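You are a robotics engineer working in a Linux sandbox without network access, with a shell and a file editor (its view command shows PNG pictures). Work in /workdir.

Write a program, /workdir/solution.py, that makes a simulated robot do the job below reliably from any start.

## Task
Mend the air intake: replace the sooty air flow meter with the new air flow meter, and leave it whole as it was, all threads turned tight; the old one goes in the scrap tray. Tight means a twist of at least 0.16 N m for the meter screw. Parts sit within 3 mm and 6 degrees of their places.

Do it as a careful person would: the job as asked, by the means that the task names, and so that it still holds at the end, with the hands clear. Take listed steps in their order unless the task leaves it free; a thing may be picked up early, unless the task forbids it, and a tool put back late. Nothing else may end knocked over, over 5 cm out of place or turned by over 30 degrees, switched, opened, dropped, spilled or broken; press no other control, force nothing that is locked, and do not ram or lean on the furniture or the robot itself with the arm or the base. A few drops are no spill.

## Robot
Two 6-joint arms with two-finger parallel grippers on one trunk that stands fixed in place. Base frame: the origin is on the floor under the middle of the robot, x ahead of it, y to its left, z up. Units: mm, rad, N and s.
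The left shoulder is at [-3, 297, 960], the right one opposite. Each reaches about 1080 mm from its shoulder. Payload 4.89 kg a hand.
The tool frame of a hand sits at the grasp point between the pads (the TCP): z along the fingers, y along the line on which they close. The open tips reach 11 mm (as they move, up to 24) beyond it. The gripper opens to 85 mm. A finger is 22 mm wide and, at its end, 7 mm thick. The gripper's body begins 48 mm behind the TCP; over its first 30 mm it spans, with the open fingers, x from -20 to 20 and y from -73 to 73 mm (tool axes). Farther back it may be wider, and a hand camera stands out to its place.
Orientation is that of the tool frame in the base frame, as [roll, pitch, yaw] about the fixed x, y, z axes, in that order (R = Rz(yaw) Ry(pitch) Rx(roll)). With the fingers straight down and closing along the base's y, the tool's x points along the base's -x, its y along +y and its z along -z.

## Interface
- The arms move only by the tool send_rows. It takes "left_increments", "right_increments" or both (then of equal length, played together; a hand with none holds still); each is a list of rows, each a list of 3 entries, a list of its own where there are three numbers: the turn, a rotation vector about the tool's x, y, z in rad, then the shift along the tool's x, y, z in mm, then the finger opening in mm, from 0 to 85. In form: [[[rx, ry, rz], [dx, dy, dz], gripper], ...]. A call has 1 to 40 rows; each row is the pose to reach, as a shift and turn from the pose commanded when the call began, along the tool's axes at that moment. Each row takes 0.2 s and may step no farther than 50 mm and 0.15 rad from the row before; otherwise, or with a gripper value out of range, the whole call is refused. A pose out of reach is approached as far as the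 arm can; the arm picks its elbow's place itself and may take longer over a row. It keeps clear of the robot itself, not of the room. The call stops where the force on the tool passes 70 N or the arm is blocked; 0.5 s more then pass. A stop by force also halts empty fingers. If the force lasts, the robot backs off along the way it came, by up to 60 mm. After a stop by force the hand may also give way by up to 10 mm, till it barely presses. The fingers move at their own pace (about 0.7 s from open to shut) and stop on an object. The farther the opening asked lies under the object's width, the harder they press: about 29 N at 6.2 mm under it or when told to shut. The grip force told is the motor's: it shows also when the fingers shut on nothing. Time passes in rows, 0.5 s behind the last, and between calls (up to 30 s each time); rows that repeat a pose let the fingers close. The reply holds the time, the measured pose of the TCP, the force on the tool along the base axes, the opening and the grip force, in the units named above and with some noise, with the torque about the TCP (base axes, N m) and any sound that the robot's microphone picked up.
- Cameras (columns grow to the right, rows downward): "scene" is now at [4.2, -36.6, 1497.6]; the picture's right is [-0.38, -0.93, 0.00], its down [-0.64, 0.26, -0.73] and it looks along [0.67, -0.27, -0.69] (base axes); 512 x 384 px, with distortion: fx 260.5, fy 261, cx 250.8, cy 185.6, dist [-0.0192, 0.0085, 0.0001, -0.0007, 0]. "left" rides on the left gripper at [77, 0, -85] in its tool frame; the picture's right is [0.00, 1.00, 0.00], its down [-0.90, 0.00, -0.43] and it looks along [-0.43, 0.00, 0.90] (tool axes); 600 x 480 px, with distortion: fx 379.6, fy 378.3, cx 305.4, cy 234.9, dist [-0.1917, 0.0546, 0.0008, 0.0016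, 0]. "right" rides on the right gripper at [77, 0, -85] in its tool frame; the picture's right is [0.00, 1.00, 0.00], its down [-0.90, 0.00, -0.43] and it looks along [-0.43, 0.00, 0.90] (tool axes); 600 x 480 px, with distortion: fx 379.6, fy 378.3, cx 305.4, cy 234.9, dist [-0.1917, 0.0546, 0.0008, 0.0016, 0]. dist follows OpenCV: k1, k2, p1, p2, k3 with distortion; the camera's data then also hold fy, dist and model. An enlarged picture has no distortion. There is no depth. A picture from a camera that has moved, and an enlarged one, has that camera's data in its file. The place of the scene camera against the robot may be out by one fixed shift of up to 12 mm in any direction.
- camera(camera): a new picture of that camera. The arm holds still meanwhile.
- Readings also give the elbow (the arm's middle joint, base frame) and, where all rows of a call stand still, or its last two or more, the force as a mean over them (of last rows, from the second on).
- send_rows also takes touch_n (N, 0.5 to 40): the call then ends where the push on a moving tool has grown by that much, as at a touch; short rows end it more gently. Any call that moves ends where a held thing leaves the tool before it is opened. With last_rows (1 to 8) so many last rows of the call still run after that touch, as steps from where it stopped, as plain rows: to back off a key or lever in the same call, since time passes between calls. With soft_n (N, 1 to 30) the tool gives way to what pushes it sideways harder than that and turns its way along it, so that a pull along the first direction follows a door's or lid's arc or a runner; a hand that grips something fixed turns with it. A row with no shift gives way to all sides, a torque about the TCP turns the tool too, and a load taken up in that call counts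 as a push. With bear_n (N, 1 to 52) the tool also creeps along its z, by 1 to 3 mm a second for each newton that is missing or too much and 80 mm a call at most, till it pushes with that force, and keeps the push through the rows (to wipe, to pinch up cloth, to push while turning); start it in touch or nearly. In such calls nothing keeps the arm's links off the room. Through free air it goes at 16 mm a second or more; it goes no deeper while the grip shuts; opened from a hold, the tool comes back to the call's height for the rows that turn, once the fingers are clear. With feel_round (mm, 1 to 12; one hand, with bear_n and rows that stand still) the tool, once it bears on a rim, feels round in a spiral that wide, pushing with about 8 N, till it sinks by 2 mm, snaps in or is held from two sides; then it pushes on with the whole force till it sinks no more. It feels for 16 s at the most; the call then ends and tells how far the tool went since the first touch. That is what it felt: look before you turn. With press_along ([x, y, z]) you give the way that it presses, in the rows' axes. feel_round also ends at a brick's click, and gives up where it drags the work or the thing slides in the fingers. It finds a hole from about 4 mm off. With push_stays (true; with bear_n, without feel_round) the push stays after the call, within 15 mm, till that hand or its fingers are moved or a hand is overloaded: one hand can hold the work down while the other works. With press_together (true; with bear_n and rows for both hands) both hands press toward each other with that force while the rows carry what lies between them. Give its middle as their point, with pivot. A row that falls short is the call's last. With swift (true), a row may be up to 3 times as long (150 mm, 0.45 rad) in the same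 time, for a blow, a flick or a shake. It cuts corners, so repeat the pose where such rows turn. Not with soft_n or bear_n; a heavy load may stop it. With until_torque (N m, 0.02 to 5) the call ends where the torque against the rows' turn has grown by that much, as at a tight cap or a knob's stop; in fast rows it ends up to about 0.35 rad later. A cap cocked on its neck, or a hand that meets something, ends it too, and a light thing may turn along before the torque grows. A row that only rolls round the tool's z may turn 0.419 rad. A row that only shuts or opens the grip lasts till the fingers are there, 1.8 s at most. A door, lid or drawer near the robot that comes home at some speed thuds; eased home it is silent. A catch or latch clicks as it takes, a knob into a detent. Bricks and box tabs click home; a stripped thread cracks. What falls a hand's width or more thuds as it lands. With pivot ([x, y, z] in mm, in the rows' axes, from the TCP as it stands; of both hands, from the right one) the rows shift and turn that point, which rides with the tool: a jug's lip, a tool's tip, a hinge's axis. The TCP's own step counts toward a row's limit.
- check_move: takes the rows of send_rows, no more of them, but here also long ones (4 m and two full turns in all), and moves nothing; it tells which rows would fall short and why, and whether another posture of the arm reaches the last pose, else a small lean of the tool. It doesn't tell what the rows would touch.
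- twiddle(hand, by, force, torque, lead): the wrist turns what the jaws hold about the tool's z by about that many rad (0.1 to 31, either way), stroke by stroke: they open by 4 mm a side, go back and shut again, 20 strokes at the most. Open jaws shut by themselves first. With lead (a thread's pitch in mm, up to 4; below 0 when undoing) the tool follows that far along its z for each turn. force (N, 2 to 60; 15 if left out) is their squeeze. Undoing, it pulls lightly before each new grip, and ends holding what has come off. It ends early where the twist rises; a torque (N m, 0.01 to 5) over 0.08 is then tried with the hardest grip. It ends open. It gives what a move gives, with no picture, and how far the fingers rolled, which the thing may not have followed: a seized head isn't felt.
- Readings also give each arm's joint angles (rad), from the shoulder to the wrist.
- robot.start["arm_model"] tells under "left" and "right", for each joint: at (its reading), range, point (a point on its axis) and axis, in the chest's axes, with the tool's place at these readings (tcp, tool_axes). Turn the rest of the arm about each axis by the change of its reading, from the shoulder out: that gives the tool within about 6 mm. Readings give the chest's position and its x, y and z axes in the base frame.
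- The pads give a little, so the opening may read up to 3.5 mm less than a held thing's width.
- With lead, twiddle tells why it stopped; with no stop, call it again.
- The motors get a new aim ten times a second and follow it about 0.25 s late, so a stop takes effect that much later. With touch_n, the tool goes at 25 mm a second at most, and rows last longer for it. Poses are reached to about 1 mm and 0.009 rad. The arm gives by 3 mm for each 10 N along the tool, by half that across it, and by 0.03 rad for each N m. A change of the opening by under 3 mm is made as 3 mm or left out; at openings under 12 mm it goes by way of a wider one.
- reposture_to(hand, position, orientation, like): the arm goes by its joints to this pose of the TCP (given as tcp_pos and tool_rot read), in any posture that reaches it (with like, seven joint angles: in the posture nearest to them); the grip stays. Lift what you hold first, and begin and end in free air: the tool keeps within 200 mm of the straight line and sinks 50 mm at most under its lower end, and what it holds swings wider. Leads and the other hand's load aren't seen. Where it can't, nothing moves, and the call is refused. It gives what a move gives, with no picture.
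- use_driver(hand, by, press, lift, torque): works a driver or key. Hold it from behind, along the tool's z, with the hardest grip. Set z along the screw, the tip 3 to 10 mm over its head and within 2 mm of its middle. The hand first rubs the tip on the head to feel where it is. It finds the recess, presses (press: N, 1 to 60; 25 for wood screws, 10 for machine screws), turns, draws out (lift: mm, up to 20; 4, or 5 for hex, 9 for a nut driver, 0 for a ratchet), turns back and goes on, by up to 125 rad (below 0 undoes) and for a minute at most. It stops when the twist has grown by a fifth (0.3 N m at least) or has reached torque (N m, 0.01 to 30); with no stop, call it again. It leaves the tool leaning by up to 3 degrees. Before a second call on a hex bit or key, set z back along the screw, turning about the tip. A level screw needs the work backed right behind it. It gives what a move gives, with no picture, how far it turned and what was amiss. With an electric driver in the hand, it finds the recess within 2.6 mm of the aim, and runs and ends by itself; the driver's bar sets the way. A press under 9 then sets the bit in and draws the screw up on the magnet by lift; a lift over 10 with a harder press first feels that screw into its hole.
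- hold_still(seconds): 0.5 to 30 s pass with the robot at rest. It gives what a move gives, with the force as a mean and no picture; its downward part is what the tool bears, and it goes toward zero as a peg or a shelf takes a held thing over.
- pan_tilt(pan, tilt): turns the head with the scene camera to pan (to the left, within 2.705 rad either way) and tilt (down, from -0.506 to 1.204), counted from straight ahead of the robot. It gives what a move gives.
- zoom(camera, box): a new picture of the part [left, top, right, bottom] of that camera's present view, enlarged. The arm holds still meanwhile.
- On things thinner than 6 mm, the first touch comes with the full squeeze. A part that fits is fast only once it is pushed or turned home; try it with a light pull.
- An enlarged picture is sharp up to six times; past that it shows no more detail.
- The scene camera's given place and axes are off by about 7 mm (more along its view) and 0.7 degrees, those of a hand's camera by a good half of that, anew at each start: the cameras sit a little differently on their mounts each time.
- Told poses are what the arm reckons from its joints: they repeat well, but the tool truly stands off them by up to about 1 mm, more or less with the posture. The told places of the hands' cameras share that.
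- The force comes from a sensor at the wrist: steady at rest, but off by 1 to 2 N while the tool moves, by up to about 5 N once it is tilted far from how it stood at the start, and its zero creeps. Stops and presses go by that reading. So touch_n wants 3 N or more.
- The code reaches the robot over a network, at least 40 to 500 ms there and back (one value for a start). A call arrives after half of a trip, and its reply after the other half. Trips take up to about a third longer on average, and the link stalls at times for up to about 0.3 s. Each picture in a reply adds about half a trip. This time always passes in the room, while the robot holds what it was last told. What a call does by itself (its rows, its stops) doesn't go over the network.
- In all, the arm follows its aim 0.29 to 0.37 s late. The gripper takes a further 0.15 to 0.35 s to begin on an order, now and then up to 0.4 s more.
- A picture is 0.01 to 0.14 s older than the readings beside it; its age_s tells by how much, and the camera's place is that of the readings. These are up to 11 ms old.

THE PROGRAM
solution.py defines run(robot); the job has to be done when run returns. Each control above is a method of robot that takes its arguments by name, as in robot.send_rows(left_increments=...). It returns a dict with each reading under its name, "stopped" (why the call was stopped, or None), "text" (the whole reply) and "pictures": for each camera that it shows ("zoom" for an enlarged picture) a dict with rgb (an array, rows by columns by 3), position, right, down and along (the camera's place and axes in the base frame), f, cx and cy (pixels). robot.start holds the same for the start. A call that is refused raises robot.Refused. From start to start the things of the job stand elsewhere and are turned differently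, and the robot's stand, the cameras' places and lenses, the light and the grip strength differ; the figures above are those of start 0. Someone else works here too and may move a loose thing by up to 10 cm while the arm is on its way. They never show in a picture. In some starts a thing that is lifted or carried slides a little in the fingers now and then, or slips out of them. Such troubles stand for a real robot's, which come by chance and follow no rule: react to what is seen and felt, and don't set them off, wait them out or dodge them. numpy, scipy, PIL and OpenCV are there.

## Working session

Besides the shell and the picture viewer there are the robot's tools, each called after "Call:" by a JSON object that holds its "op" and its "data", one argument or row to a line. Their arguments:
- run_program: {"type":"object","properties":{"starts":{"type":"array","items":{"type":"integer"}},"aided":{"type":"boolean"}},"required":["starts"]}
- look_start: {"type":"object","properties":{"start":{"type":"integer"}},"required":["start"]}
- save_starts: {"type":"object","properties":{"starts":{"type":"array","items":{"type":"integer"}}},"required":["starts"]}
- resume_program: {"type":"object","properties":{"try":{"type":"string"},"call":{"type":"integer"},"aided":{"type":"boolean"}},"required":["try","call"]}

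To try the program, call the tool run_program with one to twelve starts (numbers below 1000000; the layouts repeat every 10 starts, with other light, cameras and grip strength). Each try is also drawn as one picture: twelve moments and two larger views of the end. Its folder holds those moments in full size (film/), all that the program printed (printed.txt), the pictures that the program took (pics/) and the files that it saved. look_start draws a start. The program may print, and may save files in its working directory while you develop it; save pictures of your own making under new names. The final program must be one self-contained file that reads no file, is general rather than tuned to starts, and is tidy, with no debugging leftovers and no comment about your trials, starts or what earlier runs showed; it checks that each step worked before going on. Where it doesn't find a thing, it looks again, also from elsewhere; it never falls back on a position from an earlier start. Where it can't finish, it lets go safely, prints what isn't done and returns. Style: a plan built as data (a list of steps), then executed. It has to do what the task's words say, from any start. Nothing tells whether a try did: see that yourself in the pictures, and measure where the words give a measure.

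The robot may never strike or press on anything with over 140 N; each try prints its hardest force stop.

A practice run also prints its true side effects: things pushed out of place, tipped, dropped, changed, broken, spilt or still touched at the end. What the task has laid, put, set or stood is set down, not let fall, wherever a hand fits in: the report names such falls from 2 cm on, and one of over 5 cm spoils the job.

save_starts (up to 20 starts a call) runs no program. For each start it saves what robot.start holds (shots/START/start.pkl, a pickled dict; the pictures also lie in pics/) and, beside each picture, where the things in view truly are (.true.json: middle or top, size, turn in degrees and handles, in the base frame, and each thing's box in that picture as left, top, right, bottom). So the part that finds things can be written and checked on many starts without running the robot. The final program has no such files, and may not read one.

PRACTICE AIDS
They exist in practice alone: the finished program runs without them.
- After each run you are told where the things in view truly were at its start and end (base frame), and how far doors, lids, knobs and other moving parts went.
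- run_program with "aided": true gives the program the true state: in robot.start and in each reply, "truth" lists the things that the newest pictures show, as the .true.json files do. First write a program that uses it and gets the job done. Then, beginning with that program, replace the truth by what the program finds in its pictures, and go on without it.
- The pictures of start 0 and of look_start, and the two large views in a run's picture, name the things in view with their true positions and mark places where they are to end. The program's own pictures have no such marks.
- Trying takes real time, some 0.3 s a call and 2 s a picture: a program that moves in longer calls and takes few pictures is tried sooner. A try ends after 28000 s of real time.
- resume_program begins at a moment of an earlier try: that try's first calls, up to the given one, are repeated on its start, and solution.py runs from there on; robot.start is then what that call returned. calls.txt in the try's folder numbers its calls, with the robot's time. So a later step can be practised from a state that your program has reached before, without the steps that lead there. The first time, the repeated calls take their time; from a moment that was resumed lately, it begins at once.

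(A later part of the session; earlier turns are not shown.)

```bash
cd /workdir/dev; cat p00_head.py p10_arm.py p35_things.py
```

```text
"""Replace the sooty air flow meter of the air intake with the new one."""
import collections
import functools
import itertools
import math

import cv2
import numpy as np
from scipy import ndimage
from scipy.optimize import least_squares
from scipy.spatial import ConvexHull
from scipy.spatial.transform import Rotation


# ---------------------------------------------------------------- geometry

UP = np.array([0.0, 0.0, 1.0])
CAMERA_AT = np.array([77.0, 0.0, -85.0])
WIDE = 66.0  # the opening with which the left hand waits for the driver
GIVE = 0.3  # mm that an arm gives along the tool for each N


class Trouble(Exception):
    """A step did not work out."""


class Cramped(Trouble):
    """The fingers cannot get round a thing."""


class Slipped(Trouble):
    """The thing in the fingers has left them, at about the given pose."""

    def __init__(self, name, pose):
        super().__init__(f"the {name} slipped out of the fingers")
        self.name, self.pose = name, pose


def unit(v):
    v = np.asarray(v, float)
    return v / np.linalg.norm(v)


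def turn(vector):
    return Rotation.from_rotvec(vector).as_matrix()


def turn_of(matrix):
    return Rotation.from_matrix(matrix).as_rotvec()


def rz(angle):
    return turn([0.0, 0.0, angle])


def heading(yaw):
    return np.array([math.cos(yaw), math.sin(yaw), 0.0])


def yaw_of(v):
    return math.atan2(v[1], v[0])


def wrap(angle, period=2 * math.pi):
    return (angle + period / 2) % period - period / 2


def flat(v):
    return np.array([v[0], v[1], 0.0])


def at_height(p, z):
    return np.array([p[0], p[1], z])


def facing(yaw, lean=0.0):
    """Tool axes with the fingers down, leaning towards yaw, and the camera behind them."""
    return rz(yaw + math.pi) @ np.diag([1.0, -1.0, -1.0]) @ turn([0.0, -lean, 0.0])


def finger_reach(width):
    """How far the finger tips stand beyond the TCP at this opening."""
    return 24.0 - 57.15 + math.sqrt(57.15 ** 2 - (width / 2 - 6.5) ** 2)


class Pose:
    """Where a thing is: its origin and its axes."""

    def __init__(self, p, R=None):
        self.p, self.R = np.array(p, float), np.eye(3) if R is None else np.array(R, float)

    def __call__(self, points):
        return np.asarray(points, float) @ self.R.T + self.p

    def __matmul__(self, other):
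        return Pose(self(other.p), self.R @ other.R)

    def inverse(self):
        return Pose(-self.p @ self.R, self.R.T)

    @property
    def yaw(self):
        return yaw_of(self.R[:, 0])

    @property
    def tilt(self):
        return math.acos(min(1.0, max(-1.0, self.R[2, 2])))

    def moved(self, shift):
        return Pose(self.p + shift, self.R)

    def backed(self, distance):
        """The same pose, that far back along its own z."""
        return self.moved(-distance * self.R[:, 2])


class Chain:
    """Kinematics of one arm, from the model that the robot gives."""

    def __init__(self, model, chest, axes):
        self.used = [i for i, a in enumerate(model["axis"]) if np.linalg.norm(a) > 0.5]
        self.zero = np.array(model["at"])[self.used]
        self.range = np.array(model["range"])[self.used]
        self.points = np.array(model["point"])[self.used] @ axes + chest
        self.axes = np.array([unit(model["axis"][i]) for i in self.used]) @ axes
        self.tcp = np.array(model["tcp"]) @ axes + chest
        self.tool = Rotation.from_matrix(axes.T @ np.array(model["tool_axes"]).T).as_matrix()
        self.roll_sign = math.copysign(1.0, self.axes[5] @ self.tool[:, 2])
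        self.span = np.linalg.norm(np.diff(np.vstack([self.points[1:], self.tcp]), axis=0), axis=1).sum()

    def forward(self, q):
        turns = turn(self.axes * (q - self.zero)[:, None])
        R, t, points, axes = np.eye(3), np.zeros(3), [], []
        for point, axis, step in zip(self.points, self.axes, turns):
            points.append(R @ point + t)
            axes.append(R @ axis)
            t = t + R @ (point - step @ point)
            R = R @ step
        return R @ self.tcp + t, R @ self.tool, np.array(points), np.array(axes)

    def solve(self, tool, q):
        """Joint angles near q for a pose, or None. The last joint is left unbounded."""
        low, high = self.range[:, 0].copy(), self.range[:, 1].copy()
        low[2], low[5], high[5] = 0.12, -20.0, 20.0
        q = np.clip(q, low, high)
        for _ in range(40):
            here, axes_now, points, axes = self.forward(q)
            miss = np.r_[tool.p - here, 300 * turn_of(tool.R @ axes_now.T)]
            if np.linalg.norm(miss) < 0.3:
                return q
            J = np.c_[np.cross(axes, here - points), 300 * axes].T
            step = np.linalg.solve(J.T @ J + 25 * np.eye(6), J.T @ miss)
            q = np.clip(q + step * min(1.0, 0.4 / np.abs(step).max()), low, high)
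        return None

    def allows(self, q, margin=0.04):
        return q is not None and np.all(q > self.range[:, 0] + margin) and np.all(q < self.range[:, 1] - margin)

    def posture(self, tool):
        """Joint angles for a pose in the usual elbow-up posture, or None if out of reach."""
        if np.linalg.norm(tool.p - self.points[1]) > self.span:
            return None
        q = self.solve(tool, self.zero)
        if q is not None:
            q[5] = wrap(q[5])
        return q if self.allows(q, 0.08) else None

    def line(self, start, q, goal):
        """A straight move as a function of 0 to 1, rolled the way round that the last joint
        allows, and the angle that it turns through."""
        z = start.R.T @ goal.R[:, 2]
        swing = np.cross(UP, z)
        swing *= math.atan2(np.linalg.norm(swing), z[2]) / max(np.linalg.norm(swing), 1e-9)
        roll = turn_of((start.R @ turn(swing)).T @ goal.R)[2]

        def along(s):
            return Pose(start.p + s * (goal.p - start.p), start.R @ turn(s * swing) @ rz(s * roll))

        if abs(q[5]) + abs(roll) + np.linalg.norm(swing) > 2.0:
            for s in (0.25, 0.5, 0.75, 1.0):
                solved = self.solve(along(s), q)
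                q = q if solved is None else solved
            if abs(q[5]) > math.pi:
                roll -= math.copysign(2 * math.pi, q[5]) * self.roll_sign
        return along, math.hypot(np.linalg.norm(swing), roll)


# ---------------------------------------------------------------- one arm

class Arm:
    """One arm with its gripper: moves in base coordinates and keeps the newest readings."""

    def __init__(self, robot, side):
        self.robot, self.side = robot, side
        start = robot.start
        self.chain = Chain(start["arm_model"][side], np.array(start["chest position"], float),
                           np.array(start["chest axes"], float))
        self.base = flat(self.chain.points[0])
        self.read(start)
        self.opening = min(85.0, self.width)
        self.aim, self.landings = self.tool, 1
        self.load = self.stopped = None

    def read(self, reply):
        self.tool = Pose(reply[self.side + "_tcp_pos"],
                         Rotation.from_euler("xyz", reply[self.side + "_tool_rot"]).as_matrix())
        self.force = np.array(reply[self.side + "_contact_force"], float)
        self.moment = np.array(reply[self.side + "_moment"], float)
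        self.width = float(reply[self.side + "_width"])
        self.q = np.array(reply[self.side + "_joint angles"], float)[self.chain.used]
        return reply

    @property
    def roll(self):
        """How far the last joint has turned the tool about its z."""
        return self.chain.roll_sign * self.q[5]

    def call(self, name, **arguments):
        """Use a control that moves this arm; raises Slipped if its load has gone."""
        try:
            reply = self.read(getattr(self.robot, name)(**arguments))
        except self.robot.Refused as refusal:
            raise Trouble(f"the robot refused {name}: {refusal}")
        self.aim, self.landings, self.stopped = self.tool, 1, reply["stopped"]
        self.check_load()
        return reply

    def check_load(self):
        if self.load and self.width < 0.6 * self.load.width:
            lost, self.load = self.load, None
            raise Slipped(lost.name, self.tool @ lost.in_hand)

    def send(self, rows, **options):
        """Play rows of (turn, shift) in the tool's axes. Each call lands a little off its aim,
        so the commanded pose is tracked as a running mean of the landings."""
        aim, landings = self.aim @ Pose(rows[-1][1], turn(rows[-1][0])), self.landings
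        reply = self.call("send_rows", **self.increments(rows), **options)
        off, twist = self.tool.p - aim.p, turn_of(aim.R.T @ self.tool.R)
        if reply["stopped"]:
            return reply
        if "bear_n" in options:
            self.aim, self.landings = aim.backed(-(off - GIVE * self.force) @ aim.R[:, 2]), landings
        elif np.linalg.norm(off) < 1.6 and np.linalg.norm(twist) < 0.025:
            self.landings = min(landings + 1, 4)
            self.aim = Pose(aim.p + off / self.landings, aim.R @ turn(twist / self.landings))
        return reply

    def path(self, goals, step, pace):
        """Poses on straight lines through some goals, at most step mm and pace rad apart."""
        poses, start, q = [], self.aim, self.q
        for goal in goals:
            along, angle = self.chain.line(start, q, goal)
            n = max(1, math.ceil(max(np.linalg.norm(goal.p - start.p) / step, angle / pace)))
            poses += [along(k / n) for k in range(1, n + 1)]
            start, q = goal, self.chain.posture(goal)
            q = self.q if q is None else q
        return poses

    def rows_to(self, poses):
        """Rows through some poses; their turns run on past half a turn without a jump."""
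        rows, last = [], np.zeros(3)
        for row in (self.aim.inverse() @ pose for pose in poses):
            short = turn_of(row.R)
            last = short - 2 * math.pi * unit(short) if np.linalg.norm(short - last) > math.pi else short
            rows.append((last, row.p))
        return rows

    def increments(self, rows):
        return {self.side + "_increments": [[[float(x) for x in r], [float(x) for x in d], self.opening] for r, d in rows]}

    def objection(self, goals):
        """What the robot, which keeps clear of itself, has against a way through some poses, or None."""
        try:
            text = self.robot.check_move(**self.increments(self.rows_to(self.path(goals, 90.0, 0.35)[:40])))["text"]
        except self.robot.Refused as refusal:
            return f"refused: {refusal}"
        return text if "would fall short" in text else None

    def move(self, *goals, step, **options):
        """Go along straight lines through some poses; returns why it stopped, or None."""
        poses = self.path(goals, step, 0.14)
        for first in range(0, len(poses), 40):
            stopped = self.send(self.rows_to(poses[first:first + 40]), **options)["stopped"]
            if stopped:
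                return stopped
        return None

    def arrives(self, goals, step=None, within=2.5):
        """A move through free air; returns whether it ends that close to the last pose."""
        for way in (goals, goals[-1:]):
            stopped = self.move(*way, step=step or (32.0 if self.load else 45.0))
            if stopped:
                raise Trouble(f"the {self.side} arm was stopped: {stopped}")
            miss = goals[-1].inverse() @ self.tool
            off = max(np.linalg.norm(miss.p), 85.0 * np.linalg.norm(turn_of(miss.R)))
            if not within < off < 30.0:
                break
        return off <= within

    def go(self, goal, step=None):
        if not self.arrives([goal], step):
            raise Trouble(f"the {self.side} arm does not reach {np.round(goal.p)}")

    def feel(self, goal, force=5.0, step=3.0):
        """Go towards a pose till something is touched; returns how far short it stopped."""
        start = self.tool.p
        self.move(goal, step=step, touch_n=force)
        return float((goal.p - self.tool.p) @ unit(goal.p - start))

    def grip(self, opening):
        self.opening = float(opening)
        self.send([(np.zeros(3), np.zeros(3))])
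        return self.width

    def rest(self, seconds=0.5):
        """The mean force while the robot stands still."""
        self.read(self.robot.hold_still(seconds=seconds))
        self.check_load()
        return self.force


# ---------------------------------------------------------------- the things of the job

def pipe(radius, x, z):
    return lathe([(radius, x[0]), (radius, x[1])], sides=16)[:, [2, 0, 1]] + [0, 0, z]


# A meter's origin lies on its probe's axis under the flange; y points to the connector.
EARS = np.array([[-25.0, 5.0, 0.0], [24.0, -11.0, 0.0]])
EAR_TOP, PROBE, HEAD_TOP = 6.2, 44.0, 18.0
METER = [block((-13.7, 13.7), (-12.7, 12.7), (0, 17.8), 1.5), block((-11.6, 11.6), (10, 26.8), (4.3, 13.6), 1.4),
         lathe([(8.0, 0), (8.0, 2.1 - PROBE), (5.9, -PROBE)], sides=20),
         slab([(-13, -11.4), (-13, 11.7), (-22, 10.1), (-22, 0.6)], (0, 6.1)),
         slab([(13, -11.2), (13, 11.0), (21, -7.1), (21, -16.1)], (0, 6.1))]
METER += [lathe([(6.5, 0), (6.5, 6.1)], x, y, 16) for x, y, _ in EARS]

# The intake shares the frame of the meter that sits in it.
SEAT = 95.0
INTAKE = [block((-141, 104), (-60, 60), (-SEAT, 6 - SEAT)), pipe(35, (-50, 90), -42), pipe(41, (-132, -48), -42),
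          block((68, 76), (-44, 44), (-89, 2))]

# A screw's origin is the middle of its head's top, which stands this high over a meter's flange.
SCREW_TIGHT, SCREW_FREE = 10.2, 15.0
SCREW_HEAD, SCREW_LENGTH, SCREW_RING, PITCH = 9.0, 15.5, 3.25, 0.8
RECESS, STROKE, TIGHT = 3.4, 1.5 * math.pi, 0.16
SWINGS = (0.0, 0.15, -0.15, 0.3, -0.3)  # how far the fingers may be turned about a screw in an ear
SCREW = [lathe([(3.8, 0), (4.5, -1), (4.5, -3.7)], sides=12), lathe([(2.5, -3.7), (2.5, -SCREW_LENGTH)], sides=12)]

# The driver's origin is its tip; its flats face y and every 60 degrees from there.
HEXAGON = np.array([heading(k * math.pi / 3)[:2] for k in range(6)])
HANDLE = [lathe([(11.7, 56.3), (12.3, 62.3), (10.4, 68.6)], sides=18), lathe([(10.4, 68.6), (13.5, 76)], sides=18),
          np.vstack([slab(15.3 * HEXAGON, (79.3, 119)), slab(13.8 * HEXAGON, (75.6, 122.7))]),
          lathe([(11.8, 124), (9.5, 126.4)], sides=18)]
HANDLE_MIDDLE = 100.0
SHANK = [lathe([(2.8, 6.6), (3, 7.5), (3, 56)], sides=16)]
DRIVER = HANDLE + [lathe([(0.8, 0), (3, 7), (3, 56)], sides=12)]

# What stands on the bench has its origin on the bench.
STAND_TOP, STAND_HOLE = 50.0, 9.75
STAND = [block((-42, 42), (-70, 70), (0, STAND_TOP))]
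STAND_HOLES = np.array([[0.0, -36.0, STAND_TOP], [0.0, 36.0, STAND_TOP]])
RACK_TOP, RACK_DEPTH, RACK_HOLE = 60.0, 55.0, 3.4
RACK = [block((-45, 45), (-30, 30), (0, RACK_TOP)), block((-45, 45), (-70, -30), (0, 20))]
TRAY_FLOOR = 4.0
TRAY = [block((-68, 68), (-53, 53), (0, TRAY_FLOOR))]
TRAY += [block(x, y, (0, 25)) for s in (-1, 1) for x, y in (((s * 62, s * 69), (-50, 50)), ((-65, 65), (s * 47, s * 54)))]
LEAFLET = [np.array([[x, y, z] for x in (-210, 210) for y, z in ((0, 0), (160, 0), (153, 265))], float)]
BENCH = [block((-3000, 3000), (-3000, 3000), (-100, 0))]

NEW, OLD = "new meter", "old meter"
Kind = collections.namedtuple("Kind", "parts seen feature levels height period")
KINDS = {
    "stand": Kind(STAND, STAND, warmth, np.arange(0.1, 0.6, 0.07), 0.0, math.pi),
    "rack": Kind(RACK, RACK, warmth, np.arange(0.1, 0.6, 0.07), 0.0, 2 * math.pi),
    "tray": Kind(TRAY, [np.vstack(TRAY)], redness, np.arange(0.35, 0.9, 0.13), 0.0, math.pi),
    "leaflet": Kind(LEAFLET, [LEAFLET[0][[0, 2, 3, 5]]], whiteness, np.arange(0.1, 0.9, 0.04), 0.0, 2 * math.pi),
    "intake": Kind(INTAKE, INTAKE, blackness, np.arange(0.2, 1.2, 0.14), SEAT, 2 * math.pi),
    "driver": Kind(DRIVER, HANDLE, greenness, np.arange(0.2, 0.65, 0.1), RACK_TOP - RACK_DEPTH, 0.1),
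    NEW: Kind(METER, METER, greyness, np.arange(-0.4, 1.8, 0.15), None, None),
    OLD: Kind(METER, METER, drabness, np.arange(-0.1, 1.0, 0.15), None, None),
}
EDGES = {"driver": (greenness, 0.05), NEW: (darkness, 0.08), OLD: (drabness, 0.08)}

Grasp = collections.namedtuple("Grasp", "tool width cost")


def grasp_at(tips, along, closing, width, cost=0.0):
    """A grasp in a thing's frame: where the shut finger tips are, and the ways in which the
    fingers point and close."""
    along, closing = unit(along), unit(closing)
    axes = np.column_stack([np.cross(closing, along), closing, along])
    return Grasp(Pose(np.asarray(tips, float) - finger_reach(width) * along, axes), width, cost)


def head_grasps():
    """Across a meter's head above the wings, or from the head's back to the connector's end."""
    for side in (-1, 1):
        for angle in np.radians(np.arange(-90, 91, 15)):
            s, c = math.sin(angle), math.cos(angle)
            yield grasp_at([0, -6 * s, 8 + 11 * abs(s)], [0, -s, -c], [side, 0, 0], 28.0, 0.1)
            if angle < 1.4:
                yield grasp_at([-9 * s, 7, 3.8 + 11 * abs(s)], [-s, 0, -c], [0, side, 0], 40.0)


def probe_grasps():
    """Across a meter's probe, or from its end to the head's top: good only for moving the meter."""
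    for side, angle in itertools.product((-1, 1), np.radians(np.arange(7, 360, 15))):
        inward = heading(angle)
        yield grasp_at(4.5 * inward + (HEAD_TOP - PROBE) / 2 * UP, inward, side * UP, HEAD_TOP + PROBE, 0.4)
        for pitch, depth in ((-0.35, 32.0), (0.0, 31.0), (0.0, 23.0), (0.0, 15.5), (0.4, 28.0), (0.8, 28.0), (1.25, 32.0)):
            along = math.cos(pitch) * inward + math.sin(pitch) * UP
            yield grasp_at(4.5 * along - depth * UP, along, side * np.cross(inward, UP), 16.0, 0.3)


def connector_grasps():
    """Across a meter's connector: good only for moving the meter."""
    for side, angle in itertools.product((-1, 1), np.radians(np.arange(-90, 91, 22.5))):
        s, c = math.sin(angle), math.cos(angle)
        yield grasp_at([6 * s, 14.5 + 11 * abs(s), 9], [s, -c, 0], side * UP, 9.3, 0.5)
        yield grasp_at([0, 14.5 + 11 * abs(s), 9 + 4 * s], [0, -c, s], [side, 0, 0], 23.2, 0.5)


def ear_grasps():
    """On the faces of an ear, with the fingers beside the head: good only for moving the meter."""
    body = Solid(METER[:3], Pose(np.zeros(3)))
    for ear, side, angle in itertools.product(EARS, (-1, 1), np.radians(np.arange(7, 360, 15))):
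        along, across = heading(angle), heading(angle + math.pi / 2)
        for aside in (0.0, 4.0, -4.0, 7.0, -7.0):
            tips = ear + EAR_TOP / 2 * UP + 4.0 * along + aside * across
            fingers = [tips + x * across - back * along + z * UP for x in (-11, 0, 11) for back in (0, 15, 30, 45) for z in (-5, 5)]
            if body.distance(np.array(fingers)).min() > 2.0:
                yield grasp_at(tips, along, side * UP, EAR_TOP, 0.7)
                break


def driver_grasps(leans):
    """On the handle, best on its flats, with the fingers leaning away from the blade's line."""
    for k, lean, depth in itertools.product(range(12), leans, (13.0, 8.0, 3.0)):
        closing = heading(math.pi / 2 + k * math.pi / 6)
        along = math.sin(lean) * np.cross(closing, UP) - math.cos(lean) * UP
        tips = (HANDLE_MIDDLE + 2.0 - 14.0 * math.cos(lean) ** 8) * UP + depth * along
        yield grasp_at(tips, along, closing, 30.5 if k % 2 else 27.0, 1.0 * (k % 2) + (13.0 - depth) / 10)


def blade_grasps():
    """Across the driver's blade: good only for moving the driver."""
    for k, side, lean in itertools.product(range(18), (-1, 1), np.radians([65, 90, 115, 135])):
        closing = heading(k * math.pi / 9)
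        along = side * math.sin(lean) * np.cross(closing, UP) - math.cos(lean) * UP
        yield grasp_at(32.0 * UP + 6.0 * along, along, closing, 6.0, 1.5)


HEAD_GRASPS = list(head_grasps())
METER_GRASPS = HEAD_GRASPS + list(probe_grasps()) + list(connector_grasps()) + list(ear_grasps())
RACK_GRASPS = list(driver_grasps(np.radians(np.arange(0, 56, 5))))
LYING_GRASPS = list(driver_grasps(np.radians([45, 60, 75, 90])))
DRIVER_GRASPS = LYING_GRASPS + list(driver_grasps(np.radians([110, 128, -45, -65, -90, -110, -128]))) + list(blade_grasps())


def drives_well(in_hand, width):
    """Whether the driver sits in the fingers straight and deep enough, and on its flats."""
    return in_hand.tilt > math.pi - 0.07 and np.linalg.norm(in_hand.p[:2]) < 4.5 and in_hand.p[2] < 116.0 and width < 29.0


class Load:
    """What a hand holds: its pose in the tool's frame, and the opening at which it is held."""

    def __init__(self, name, parts, in_hand, width):
        self.name, self.parts, self.in_hand, self.width = name, parts, in_hand, width
        self.points, self.handle, self.passes = skin(parts, 7.0), in_hand, 0

    @property
    def shows_handle(self):
        """Whether this is the driver, held by its handle with the blade in the camera's view."""
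        return self.name == "driver" and self.width > 20.0 and self.in_hand.R[:, 2] @ unit([-1, 0, -1]) > 0.55

    def square_handle(self, width):
        """The opening tells whether the pads lie on the flats of the driver's handle or on its edges."""
        off = yaw_of(self.handle.R[1]) - (math.pi / 2 if width < 29.0 else 0.0)
        twist = Pose(np.zeros(3), rz(wrap(off, math.pi / 3)))
        self.in_hand, self.handle, self.width = self.in_hand @ twist, self.handle @ twist, width


# What points up in a meter that lies at rest; the first, with the connector up, is the handiest.
RESTS = [(0.13, 0.98, 0.15), (0.0, -0.93, 0.37), (0.57, -0.72, 0.39), (-0.82, -0.49, 0.3)]
ON_ITS_HEAD = (0.01, 0.0, -1.0)
# From these it tips over into one of the rests, unless it leans on something.
TIPPED = [heading(angle) + z * UP for z in (-0.4, 0.8) for angle in np.radians(np.arange(0, 360, 45))]


def lying_meters(place, rests=RESTS, step=30):
    """Poses at which a meter lies about a place with one of some ways up, turned in steps of so many degrees."""
    corners = np.vstack(METER)
    poses = []
    for up in map(unit, rests):
        axes = turn(math.acos(up[2]) * unit(np.cross(up, UP)))
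        turned = corners @ axes.T
        origin = -at_height((turned.min(axis=0) + turned.max(axis=0)) / 2, turned[:, 2].min())
        poses += [Pose(place, rz(yaw)) @ Pose(origin, axes) for yaw in np.radians(np.arange(0, 360, step))]
    return poses


def lying_drivers(place, tilt):
    """Poses at which the driver lies about a place: on its handle, or with only its tip down."""
    height = max(14.0, 70.0 * math.cos(tilt))
    return [Pose(place + height * UP, rz(yaw) @ turn([tilt, 0, 0]) @ rz(roll)) @ Pose(-70.0 * UP)
            for yaw, roll in itertools.product(np.radians(np.arange(0, 360, 30)), repeat=2)]
```

```bash
cd /workdir/dev; cat p40_room.py p25_eye.py; cat xdev.py build.py verdict.sh quick.py drops.py
```

```text
# ---------------------------------------------------------------- keeping clear of things

def hand_balls(opening):
    """Groups of balls (x, y, z, radius) in the tool's axes that cover fingers, links, body and camera."""
    half = min(opening, 85.0) / 2
    tip = finger_reach(2 * half)
    fingers = [[(x, s * (half + y), tip - z, 0) for x in (-11, 0, 11) for y in (0, 7.5) for z in (0, 10, 20, 30)]
               + [(0, s * (half + 13), tip - 44, 13), (0, s * (half + 15), tip - 62, 15)] for s in (-1, 1)]
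    links = [np.linspace((0, s * (half + 21), tip - 50, 11), (0, s * (53 + 0.18 * half), -62 - 0.58 * half, 11), 4) for s in (-1, 1)]
    body = [(0, y, -68, 21) for y in (-half - 5, -20, 0, 20, half + 5)] + [(0, 0, -110, 40), (0, 0, -150, 42)]
    others = [body, [(82, 0, -97, 27), (50, 0, -120, 25)], [(0, 0, -195, 42), (0, 0, -245, 50)]]
    return [np.array(group, float) for group in fingers + links + others]


def round_balls(balls):
    """A convex part round some balls."""
    ways = np.array([w for w in itertools.product((-1, 0, 1), repeat=3) if any(w)], float)
    ways /= np.linalg.norm(ways, axis=1, keepdims=True)
    return (balls[:, None, :3] + balls[:, None, 3:] * ways).reshape(-1, 3)


def hand_parts(tool, opening):
    return [tool(round_balls(group)) for group in hand_balls(opening)]


def arm_balls(arm, q):
    """Balls in the room that cover an arm's wrist and forearm."""
    joints = arm.chain.forward(q)[2]
    line = np.vstack([np.linspace(joints[4], joints[3], 3), np.linspace(joints[3], joints[2], 6)[1:]])
    return np.c_[line, np.full(len(line), 52.0)]


Stance = collections.namedtuple("Stance", "tool ray cost swing")


class Room:
    """The things whose places are known, and ways for the arms between them."""

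    def __init__(self):
        self.things, self.failures = {}, []

    def __getitem__(self, name):
        return self.things[name].pose

    def __contains__(self, name):
        return name in self.things

    def put(self, name, pose, parts=None):
        self.things[name] = Solid(parts or KINDS[name].parts, pose)

    def put_arm(self, arm):
        balls = arm_balls(arm, arm.q)
        parts = hand_parts(arm.tool, arm.width) + [round_balls(balls[:3]), round_balls(balls[2:])]
        self.put(arm.side + " arm", Pose(np.zeros(3)), parts)

    def failures_near(self, tool):
        """How often an arm has failed to get to a tool pose much like this one."""
        return sum(np.linalg.norm(tool.p - other.p) < 80.0 and np.trace(tool.R.T @ other.R) > 2.95 for other in self.failures)

    def remove(self, name):
        self.things.pop(name, None)

    def others(self, *names):
        return [solid for name, solid in self.things.items() if name not in names]

    def gap(self, balls, skip=()):
        return min([(solid.distance(balls[:, :3]) - balls[:, 3]).min() for solid in self.others(*skip)] + [200.0])

    def hand_gap(self, tool, opening, skip=()):
        balls = np.vstack(hand_balls(opening))
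        return self.gap(np.c_[tool(balls[:, :3]), balls[:, 3]], skip)

    def clearance(self, arm, tool, opening=None, skip=(), q=None, loaded=True):
        """The least gap that an arm and its load keep at a pose; -inf if it is out of reach."""
        gap = self.hand_gap(tool, max(arm.opening, arm.width) if opening is None else opening, skip)
        if loaded and arm.load:
            points = (tool @ arm.load.in_hand)(arm.load.points)
            gap = min(gap, self.gap(np.c_[points, np.zeros(len(points))], skip))
        if gap < -5.0:
            return gap
        q = arm.chain.posture(tool) if q is None else q
        return -math.inf if q is None else min(gap, self.gap(arm_balls(arm, q), skip))

    def passes(self, arm, goals, least):
        """Whether an arm gets through some poses on straight lines, keeping that clear."""
        start, q = arm.aim, arm.q
        for goal in goals:
            along, angle = arm.chain.line(start, q, goal)
            n = max(1, math.ceil(max(np.linalg.norm(goal.p - start.p) / 18.0, angle / 0.15)))
            for k in range(1, n + 1):
                q = arm.chain.solve(along(k / n), q)
                if not arm.chain.allows(q, 0.01) or self.clearance(arm, along(k / n), q=q) < least:
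                    return False
            start = goal
        return True

    def ways(self, arm, goal):
        """Ways to a pose, the simplest first: straight, over the top, or by way of the arm's front."""
        def raised(tool, height):
            tool = Pose(at_height(tool.p, max(height, tool.p[2])), tool.R)
            for _ in range(10):
                if arm.chain.posture(tool) is not None:
                    break
                tool = tool.moved(15.0 * unit(flat(arm.base - tool.p)))
            return tool

        yield [goal]
        level = self["bench"].p[2] if "bench" in self else arm.aim.p[2] - 200.0
        for upright in (False, True):
            for height in level + np.array([150.0, 200.0, 260.0, 320.0]):
                way = [raised(arm.aim, height), raised(goal, height), goal]
                if upright:
                    middle = flat(way[0].p + way[1].p) / 2 - arm.base
                    near = arm.base + min(np.linalg.norm(middle), 680.0) * unit(middle)
                    way.insert(1, Pose(at_height(near, height), facing(yaw_of(middle))))
                yield way

    def way_to(self, arm, goal):
        """A way through free air to a pose, or None."""
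        ends = min(self.clearance(arm, arm.aim, q=arm.q), self.clearance(arm, goal))
        for least in (18.0, 8.0) if ends > -math.inf else ():
            for way in self.ways(arm, goal):
                if self.passes(arm, way, min(least, ends - 1.0)):
                    objection = arm.objection(way)
                    if objection is None or "no clear posture" in objection:
                        return None if objection else way
        return None

    def travel(self, arm, goal, opening=None):
        """Take an arm to a pose through free air."""
        if opening is not None and abs(opening - arm.opening) > 0.5:
            arm.opening = float(opening)
        way = self.way_to(arm, goal)
        if way is None or not arm.arrives(way):
            self.failures.append(goal)
            raise Trouble(f"the {arm.side} arm finds no way to {np.round(goal.p)}")

    def stances(self, arm, target, distance, pitch, upright, skip):
        """Tool poses from which the hand's camera sees a point, about pitch away from straight down."""
        outward = yaw_of(target - arm.base)
        screens = [solid for solid in self.others(*skip) if solid.distance(target[None])[0] > 3.0]
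        for swing, more, farther in itertools.product(np.radians(np.arange(-150, 151, 30)), (0.0, 0.25, 0.5), (0.0, 50.0)):
            ray = math.sin(pitch + more) * heading(outward + swing) - math.cos(pitch + more) * UP
            axes = facing(outward + swing, more if upright else pitch + more - math.radians(14))
            camera = target - (distance + farther) * ray
            if not any(solid.hides(camera, target[None])[0] for solid in screens):
                cost = (1.5 if upright else 0.7) * more + farther / 400 + 0.01 * abs(swing)
                yield Stance(Pose(camera - axes @ CAMERA_AT, axes), ray, cost, swing)

    def spread(self, arm, stances, visited, count, first):
        """Takes clear stances out of a list, as unlike each other and those visited as may be."""
        def worth(stance):
            if visited + chosen:
                return min(np.linalg.norm(stance.ray - other.ray) for other in visited + chosen) - 1.5 * stance.cost
            if first is not None:
                return -stance.cost - np.linalg.norm(stance.ray - first)
            return -stance.cost - 0.05 * abs(abs(stance.swing) - math.pi / 2)

        chosen = []
        while stances and len(visited + chosen) < count:
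            stance = stances.pop(max(range(len(stances)), key=lambda k: worth(stances[k])))
            if self.clearance(arm, stance.tool) > 18.0:
                chosen.append(stance)
        if first is None and chosen:
            chosen.sort(key=lambda stance: stance.swing)
            if np.trace(arm.aim.R.T @ chosen[-1].tool.R) > np.trace(arm.aim.R.T @ chosen[0].tool.R):
                chosen.reverse()
        return chosen

    def tour(self, arm, target, distance, pitch, count, upright=False, skip=(), first=None):
        """Takes the hand's camera round a point, and yields at each of so many stops. The pitch
        is in degrees; first is the ray along which to look first, if any."""
        stances, visited = list(self.stances(arm, target, distance, math.radians(pitch), upright, skip)), []
        for _ in range(7):
            for stance in self.spread(arm, stances, visited, count, first):
                way = self.way_to(arm, stance.tool)
                if way and arm.arrives(way, within=20.0):
                    visited.append(stance)
                    yield
                else:
                    stances = [other._replace(cost=other.cost + 0.4 * (abs(other.swing - stance.swing) < 0.6))
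                               for other in stances]


class Eye:
    """A camera of the robot; arm is the arm that carries it, if any."""

    def __init__(self, robot, name, arm=None):
        self.robot, self.name, self.arm = robot, name, arm
        self.mount = np.zeros(6)
        self.wide = View(robot.start["pictures"][name], self.mount)
        if arm:
            self.in_tool = arm.tool.inverse() @ Pose(self.wide.told_p, self.wide.told_R)

    def view(self, picture):
        view = View(picture, self.mount)
        arm = self.arm
        view.hand = hand_parts(arm.tool, arm.width)[:2] if arm else []
        view.load = [(arm.tool @ arm.load.in_hand)(part) for part in arm.load.parts] if arm and arm.load else []
        return view

    def picture(self):
        picture = self.robot.camera(camera=self.name)["pictures"][self.name]
        self.wide = self.view(picture)
        return self.view(picture)

    def look(self, target, half):
        """An enlarged picture of what lies within half mm of target."""
        wide = self.wide
        if self.arm:
            camera = self.arm.tool @ self.in_tool
            wide.told_p, wide.told_R = camera.p, camera.R
        wide.remount(self.mount)
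        angles = np.linspace(0, 2 * math.pi, 12, endpoint=False)
        ray = unit(target - wide.p)
        right = unit(np.cross(wide.R[:, 1], ray))
        rim = target + half * (np.outer(np.cos(angles), right) + np.outer(np.sin(angles), np.cross(ray, right)))
        pixels = wide.project(rim)
        low, high = pixels.min(axis=0), pixels.max(axis=0)
        extent = np.minimum(np.maximum(high - low, wide.size / 8), wide.size)
        low = np.clip((low + high - extent) / 2, 0, wide.size - extent)
        box = [float(x) for x in np.r_[low, low + extent]]
        return self.view(self.robot.zoom(camera=self.name, box=box)["pictures"]["zoom"])


# ======== dev hooks ========
import pickle, time, sys, os, traceback
np.set_printoptions(suppress=True, precision=2, linewidth=170)
Pose.__repr__ = lambda s: f"P({s.p} y{math.degrees(s.yaw):.1f} t{math.degrees(s.tilt):.1f})"
DEV = dict(calls=0, clock=0.0, truth={}, depth=0)
def say(*a): print(f"[{DEV['calls']:4d} {DEV['clock']:6.1f}]" + "  " * DEV['depth'], *a)
def brief(x):
    if isinstance(x, (View, Arm, Job)): return type(x).__name__[0]
    if isinstance(x, Grasp): return f"G(w{x.width} z{x.tool.R[:,2]} y{x.tool.R[:,1]})"
    if isinstance(x, (list, tuple)): return "[" + ", ".join(brief(y) for y in x[:4]) + (f"..{len(x)}" if len(x) > 4 else "") + "]"
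    if isinstance(x, (float, np.floating)): return f"{x:.2f}"
    return str(x).replace("\n", "")
class Spy:
    def __init__(s, robot): s.r = robot; s.start = robot.start; s.Refused = robot.Refused; s.note(robot.start)
    def note(s, r):
        DEV['clock'] = r.get('clock', DEV['clock']); DEV['reply'] = r
        tr = r.get('truth') or []
        for n in {t['name'] for t in tr}: DEV['truth'][n] = [t for t in tr if t['name'] == n]
    def __getattr__(s, name):
        if name.startswith('__'): raise AttributeError(name)
        f = getattr(s.r, name)
        def g(**k):
            DEV['calls'] += 1
            r = f(**k); s.note(r)
            if r.get('stopped'): say('   stop:', str(r['stopped'])[:160])
            for line in r.get('text', '').splitlines():
                if any(w in line.lower() for w in ('sound', 'thud', 'crack', 'click', 'heard')): say('   SOUND:', line[:200])
            return r
        return g
def trace(owner, name, after=None, args=True):
    f = getattr(owner, name) if isinstance(owner, type) else globals()[name]
    def g(*a, **k):
        DEV['depth'] += 1; t0 = time.process_time()
        try: r = f(*a, **k)
        except Trouble as e:
            DEV['depth'] -= 1; say(name, 'RAISED', e); raise
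        DEV['depth'] -= 1
        say(name, brief([x for x in a if not isinstance(x, (Job, Sight, Room, Arm))]) if args else '', '->', brief(r), after(*a) if after else '', f'cpu {time.process_time()-t0:.1f}' if time.process_time() - t0 > 1 else '')
        return r
    if isinstance(owner, type): setattr(owner, name, g)
    else: globals()[name] = g
def armstate(a): return f"{a.side[0]} p={a.tool.p} f={a.force} m={a.moment} w={a.width} q5={a.q[5]:.2f}"
def tr(name): return [(t.get('centre'), t.get('yaw'), t.get('tilt')) for t in DEV['truth'].get(name, [])]
for n in ('find_standing', 'find_holes', 'see_screw', 'see_loose_screw', 'find_seat', 'find_loose', 'find_near', 'still_there', 'inspect_meter', 'still_stands', 'tray_holds_meter', 'inspect_driver', 'see_handle'):
    if hasattr(Sight, n): trace(Sight, n)
trace(Sight, 'calibrate', lambda s: f"mount {np.degrees(s.eye.mount[:3])} {s.eye.mount[3:]} " + str({k: v.pose for k, v in s.room.things.items()}))
trace(Sight, 'survey', lambda s: str({k: v.pose for k, v in s.room.things.items()}))
trace(Arm, 'feel', lambda a, *x: armstate(a)); trace(Arm, 'grip', lambda a, *x: armstate(a))
for n in ('nudge', 'choose_push', 'take', 'let_go', 'lay_handier', 'recover', 'pass_driver', 'take_screw', 'insert_screw'): trace(Job, n)
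trace(Job, 'choose_depot', lambda j: f"{j.depot}")
for n in ('choose_grasp', 'place_for_load'): trace(Job, n, args=False)
for n in ('stroke', 'tighten'): trace(Job, n, lambda j, *a: armstate(j.right))
_fit = Sight.fit
def fit_(s, views, name, *a, **k):
    r = _fit(s, views, name, *a, **k); DEV.setdefault('shares', []).append(round(float(r[1]), 2)); return r
Sight.fit = fit_
for n in ('find_loose', 'find_near', 'still_there'):
    def mk(f):
        def g(*a, **k):
            DEV['shares'] = []
            try: return f(*a, **k)
            finally: say('     shares', DEV['shares'])
        return g
    setattr(Sight, n, mk(getattr(Sight, n)))
_print = print
def print(*a):
    e = sys.exc_info()[1]
    if e is not None and not isinstance(e, Trouble) and not getattr(e, 'shown', 0): e.shown = 1; _print(traceback.format_exc())
    _print(*a)
def freeze(job):
    def enc(o):
        if isinstance(o, Spy): return ('SPY',)
        if isinstance(o, (Grasp, Kind)): return ('NT', type(o).__name__, [enc(x) for x in o])
        if type(o).__name__ in globals() and isinstance(globals()[type(o).__name__], type) and hasattr(o, '__dict__'):
            if id(o) in seen: return ('REF', id(o))
            seen.add(id(o)); return ('OBJ', type(o).__name__, id(o), {k: enc(v) for k, v in o.__dict__.items() if k != 'logs'})
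        if isinstance(o, dict): return ('D', {k: enc(v) for k, v in o.items()})
        if isinstance(o, list): return ('L', [enc(v) for v in o])
        if isinstance(o, tuple): return ('T', [enc(v) for v in o])
        return ('V', o)
    seen = set(); return enc(job)
def thaw(e, spy):
    refs = {}
    def dec(e):
        if e[0] == 'SPY': return spy
        if e[0] == 'NT': return globals()[e[1]](*[dec(x) for x in e[2]])
        if e[0] == 'REF': return refs[e[1]]
        if e[0] == 'OBJ':
            o = refs[e[2]] = object.__new__(globals()[e[1]])
            for k, v in e[3].items(): o.__dict__[k] = dec(v)
            if e[1] == 'Room': o.__dict__.setdefault('failures', [])
            return o
        if e[0] == 'D': return {k: dec(v) for k, v in e[1].items()}
        if e[0] == 'L': return [dec(v) for v in e[1]]
        if e[0] == 'T': return tuple(dec(v) for v in e[1])
        return e[1]
    return dec(e)
def run(robot):
    spy = Spy(robot); first = 0
    if RESUME:
        import base64, zlib
        first, DEV['calls'], e = pickle.loads(zlib.decompress(base64.b64decode(RESUME))); job = thaw(e, spy)
    else: job = Job(spy)
    for number, (title, *step) in enumerate(PLAN):
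        if number < first: continue
        pickle.dump((number, DEV['calls'], freeze(job)), open(f'state{number}.pkl', 'wb'))
        if number == STOP: break
        say(f'==== {number} {title}')
        if not carry_out(job, title, *step):
            say('FAILED', title); break
    else:
        pickle.dump((len(PLAN), DEV['calls'], freeze(job)), open(f'state{len(PLAN)}.pkl', 'wb'))
    if 'extra' in globals(): extra(job)
    say('end'); _print('.' * int(globals().get('PAD', 1700)))
_reaches = Arm.objection
def reaches_(s, goals):
    r = _reaches(s, goals)
    if r: say('check_move False', goals[-1], r[:300])
    return r
Arm.objection = reaches_
_arrives = Arm.arrives
def arrives_(s, goals, *a, **k):
    r = _arrives(s, goals, *a, **k)
    if not r: say('FELL SHORT', goals[-1], 'at', s.tool, DEV['reply'].get('text', '')[:500].replace('\n', ' | '))
    return r
Arm.arrives = arrives_
"""build.py final | dev [stop=N] [from=runs/xxx:N] [extra=file]"""
import sys, glob, base64, zlib, pickle
src=''.join(open(f).read() for f in sorted(glob.glob('/workdir/dev/p[0-9][0-9]_*.py')))
if sys.argv[1]=='dev':
    o=dict(a.split('=') for a in sys.argv[2:]); res=None
    if 'from' in o:
        d,n=o['from'].split(':'); b=open(f'/workdir/runs/{d}/state{n}.pkl','rb').read(); res=base64.b64encode(zlib.compress(b)).decode(); print('resume', d, 'at call',pickle.loads(b)[1])
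    src+=open('/workdir/dev/xdev.py').read()+f"\nATTEMPTS = {o.get('att',1)}\nSTOP = {o.get('stop',99)}\n"+(open('/workdir/dev/'+o['extra']).read() if 'extra' in o else '')+f"\nRESUME = {res!r}\n"
compile(src,'solution.py','exec'); open('/workdir/solution.py','w').write(src); print(len(src.splitlines()),'lines')
#!/bin/bash
for d in /workdir/runs/$1*; do echo "== $(basename $d) calls=$(wc -l < $d/calls.txt) pics=$(grep -c 'zoom\|camera' $d/calls.txt) rej=$(grep -c check_move $d/printed.txt) last: $(grep '====\|FAILED' $d/printed.txt | tail -1 | cut -c15-60)"; grep -v '^\[\|^\.\.\.' $d/printed.txt | uniq -c | cut -c1-170 | head -${2:-14}; grep 'tighten' $d/printed.txt | sed -e 's/.*-> \([A-Za-z]*\) .*m=\[\([^]]*\)\].*/   tighten \1 m=\2/' | tr '\n' ';'; grep -B1 tighten $d/printed.txt | grep stroke | sed -e 's/.*-> \([0-9.]*\) .*/ h=\1/' | tr '\n' ' '; echo; done
PAD = 0
ALIKE = 4
PAD = 0
_rng = np.random.default_rng(int(time.time() * 1000) % 1000003)
_take = Job.take
DROP = dict(due=None, n=0)
def take_(s, name, grasp):
    _take(s, name, grasp)
    DROP['due'] = int(_rng.integers(0, 2)) if _rng.random() < P_DROP and DROP['n'] < MAX_DROPS else None
Job.take = take_
_travel = Room.travel
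def travel_(s, arm, goal, opening=None):
    if arm.side == 'right' and arm.load and arm.load.name != 'screw' and DROP['due'] is not None:
        if DROP['due'] > 0 and arm.load.name == 'driver' and _rng.random() < 0.5: DROP['due'] -= 1
        else:
            way = s.way_to(arm, goal)
            if way:
                DROP['due'] = None; DROP['n'] += 1
                poses = arm.path(way, 32.0, 0.14)[:38]; k = int(_rng.integers(0, len(poses)))
                inc = arm.increments(arm.rows_to(poses[:k + 4]))
                load, arm.load = arm.load, None
                for row in inc['right_increments'][k:]: row[2] = float(min(85.0, load.width + 12.0))
                arm.call('send_rows', **inc); arm.grip(0.0); arm.load = load
                say('TEST DROP', load.name, arm.tool)
                arm.check_load()
    return _travel(s, arm, goal, opening)
Room.travel = travel_
P_DROP, MAX_DROPS = 0.4, 5
```

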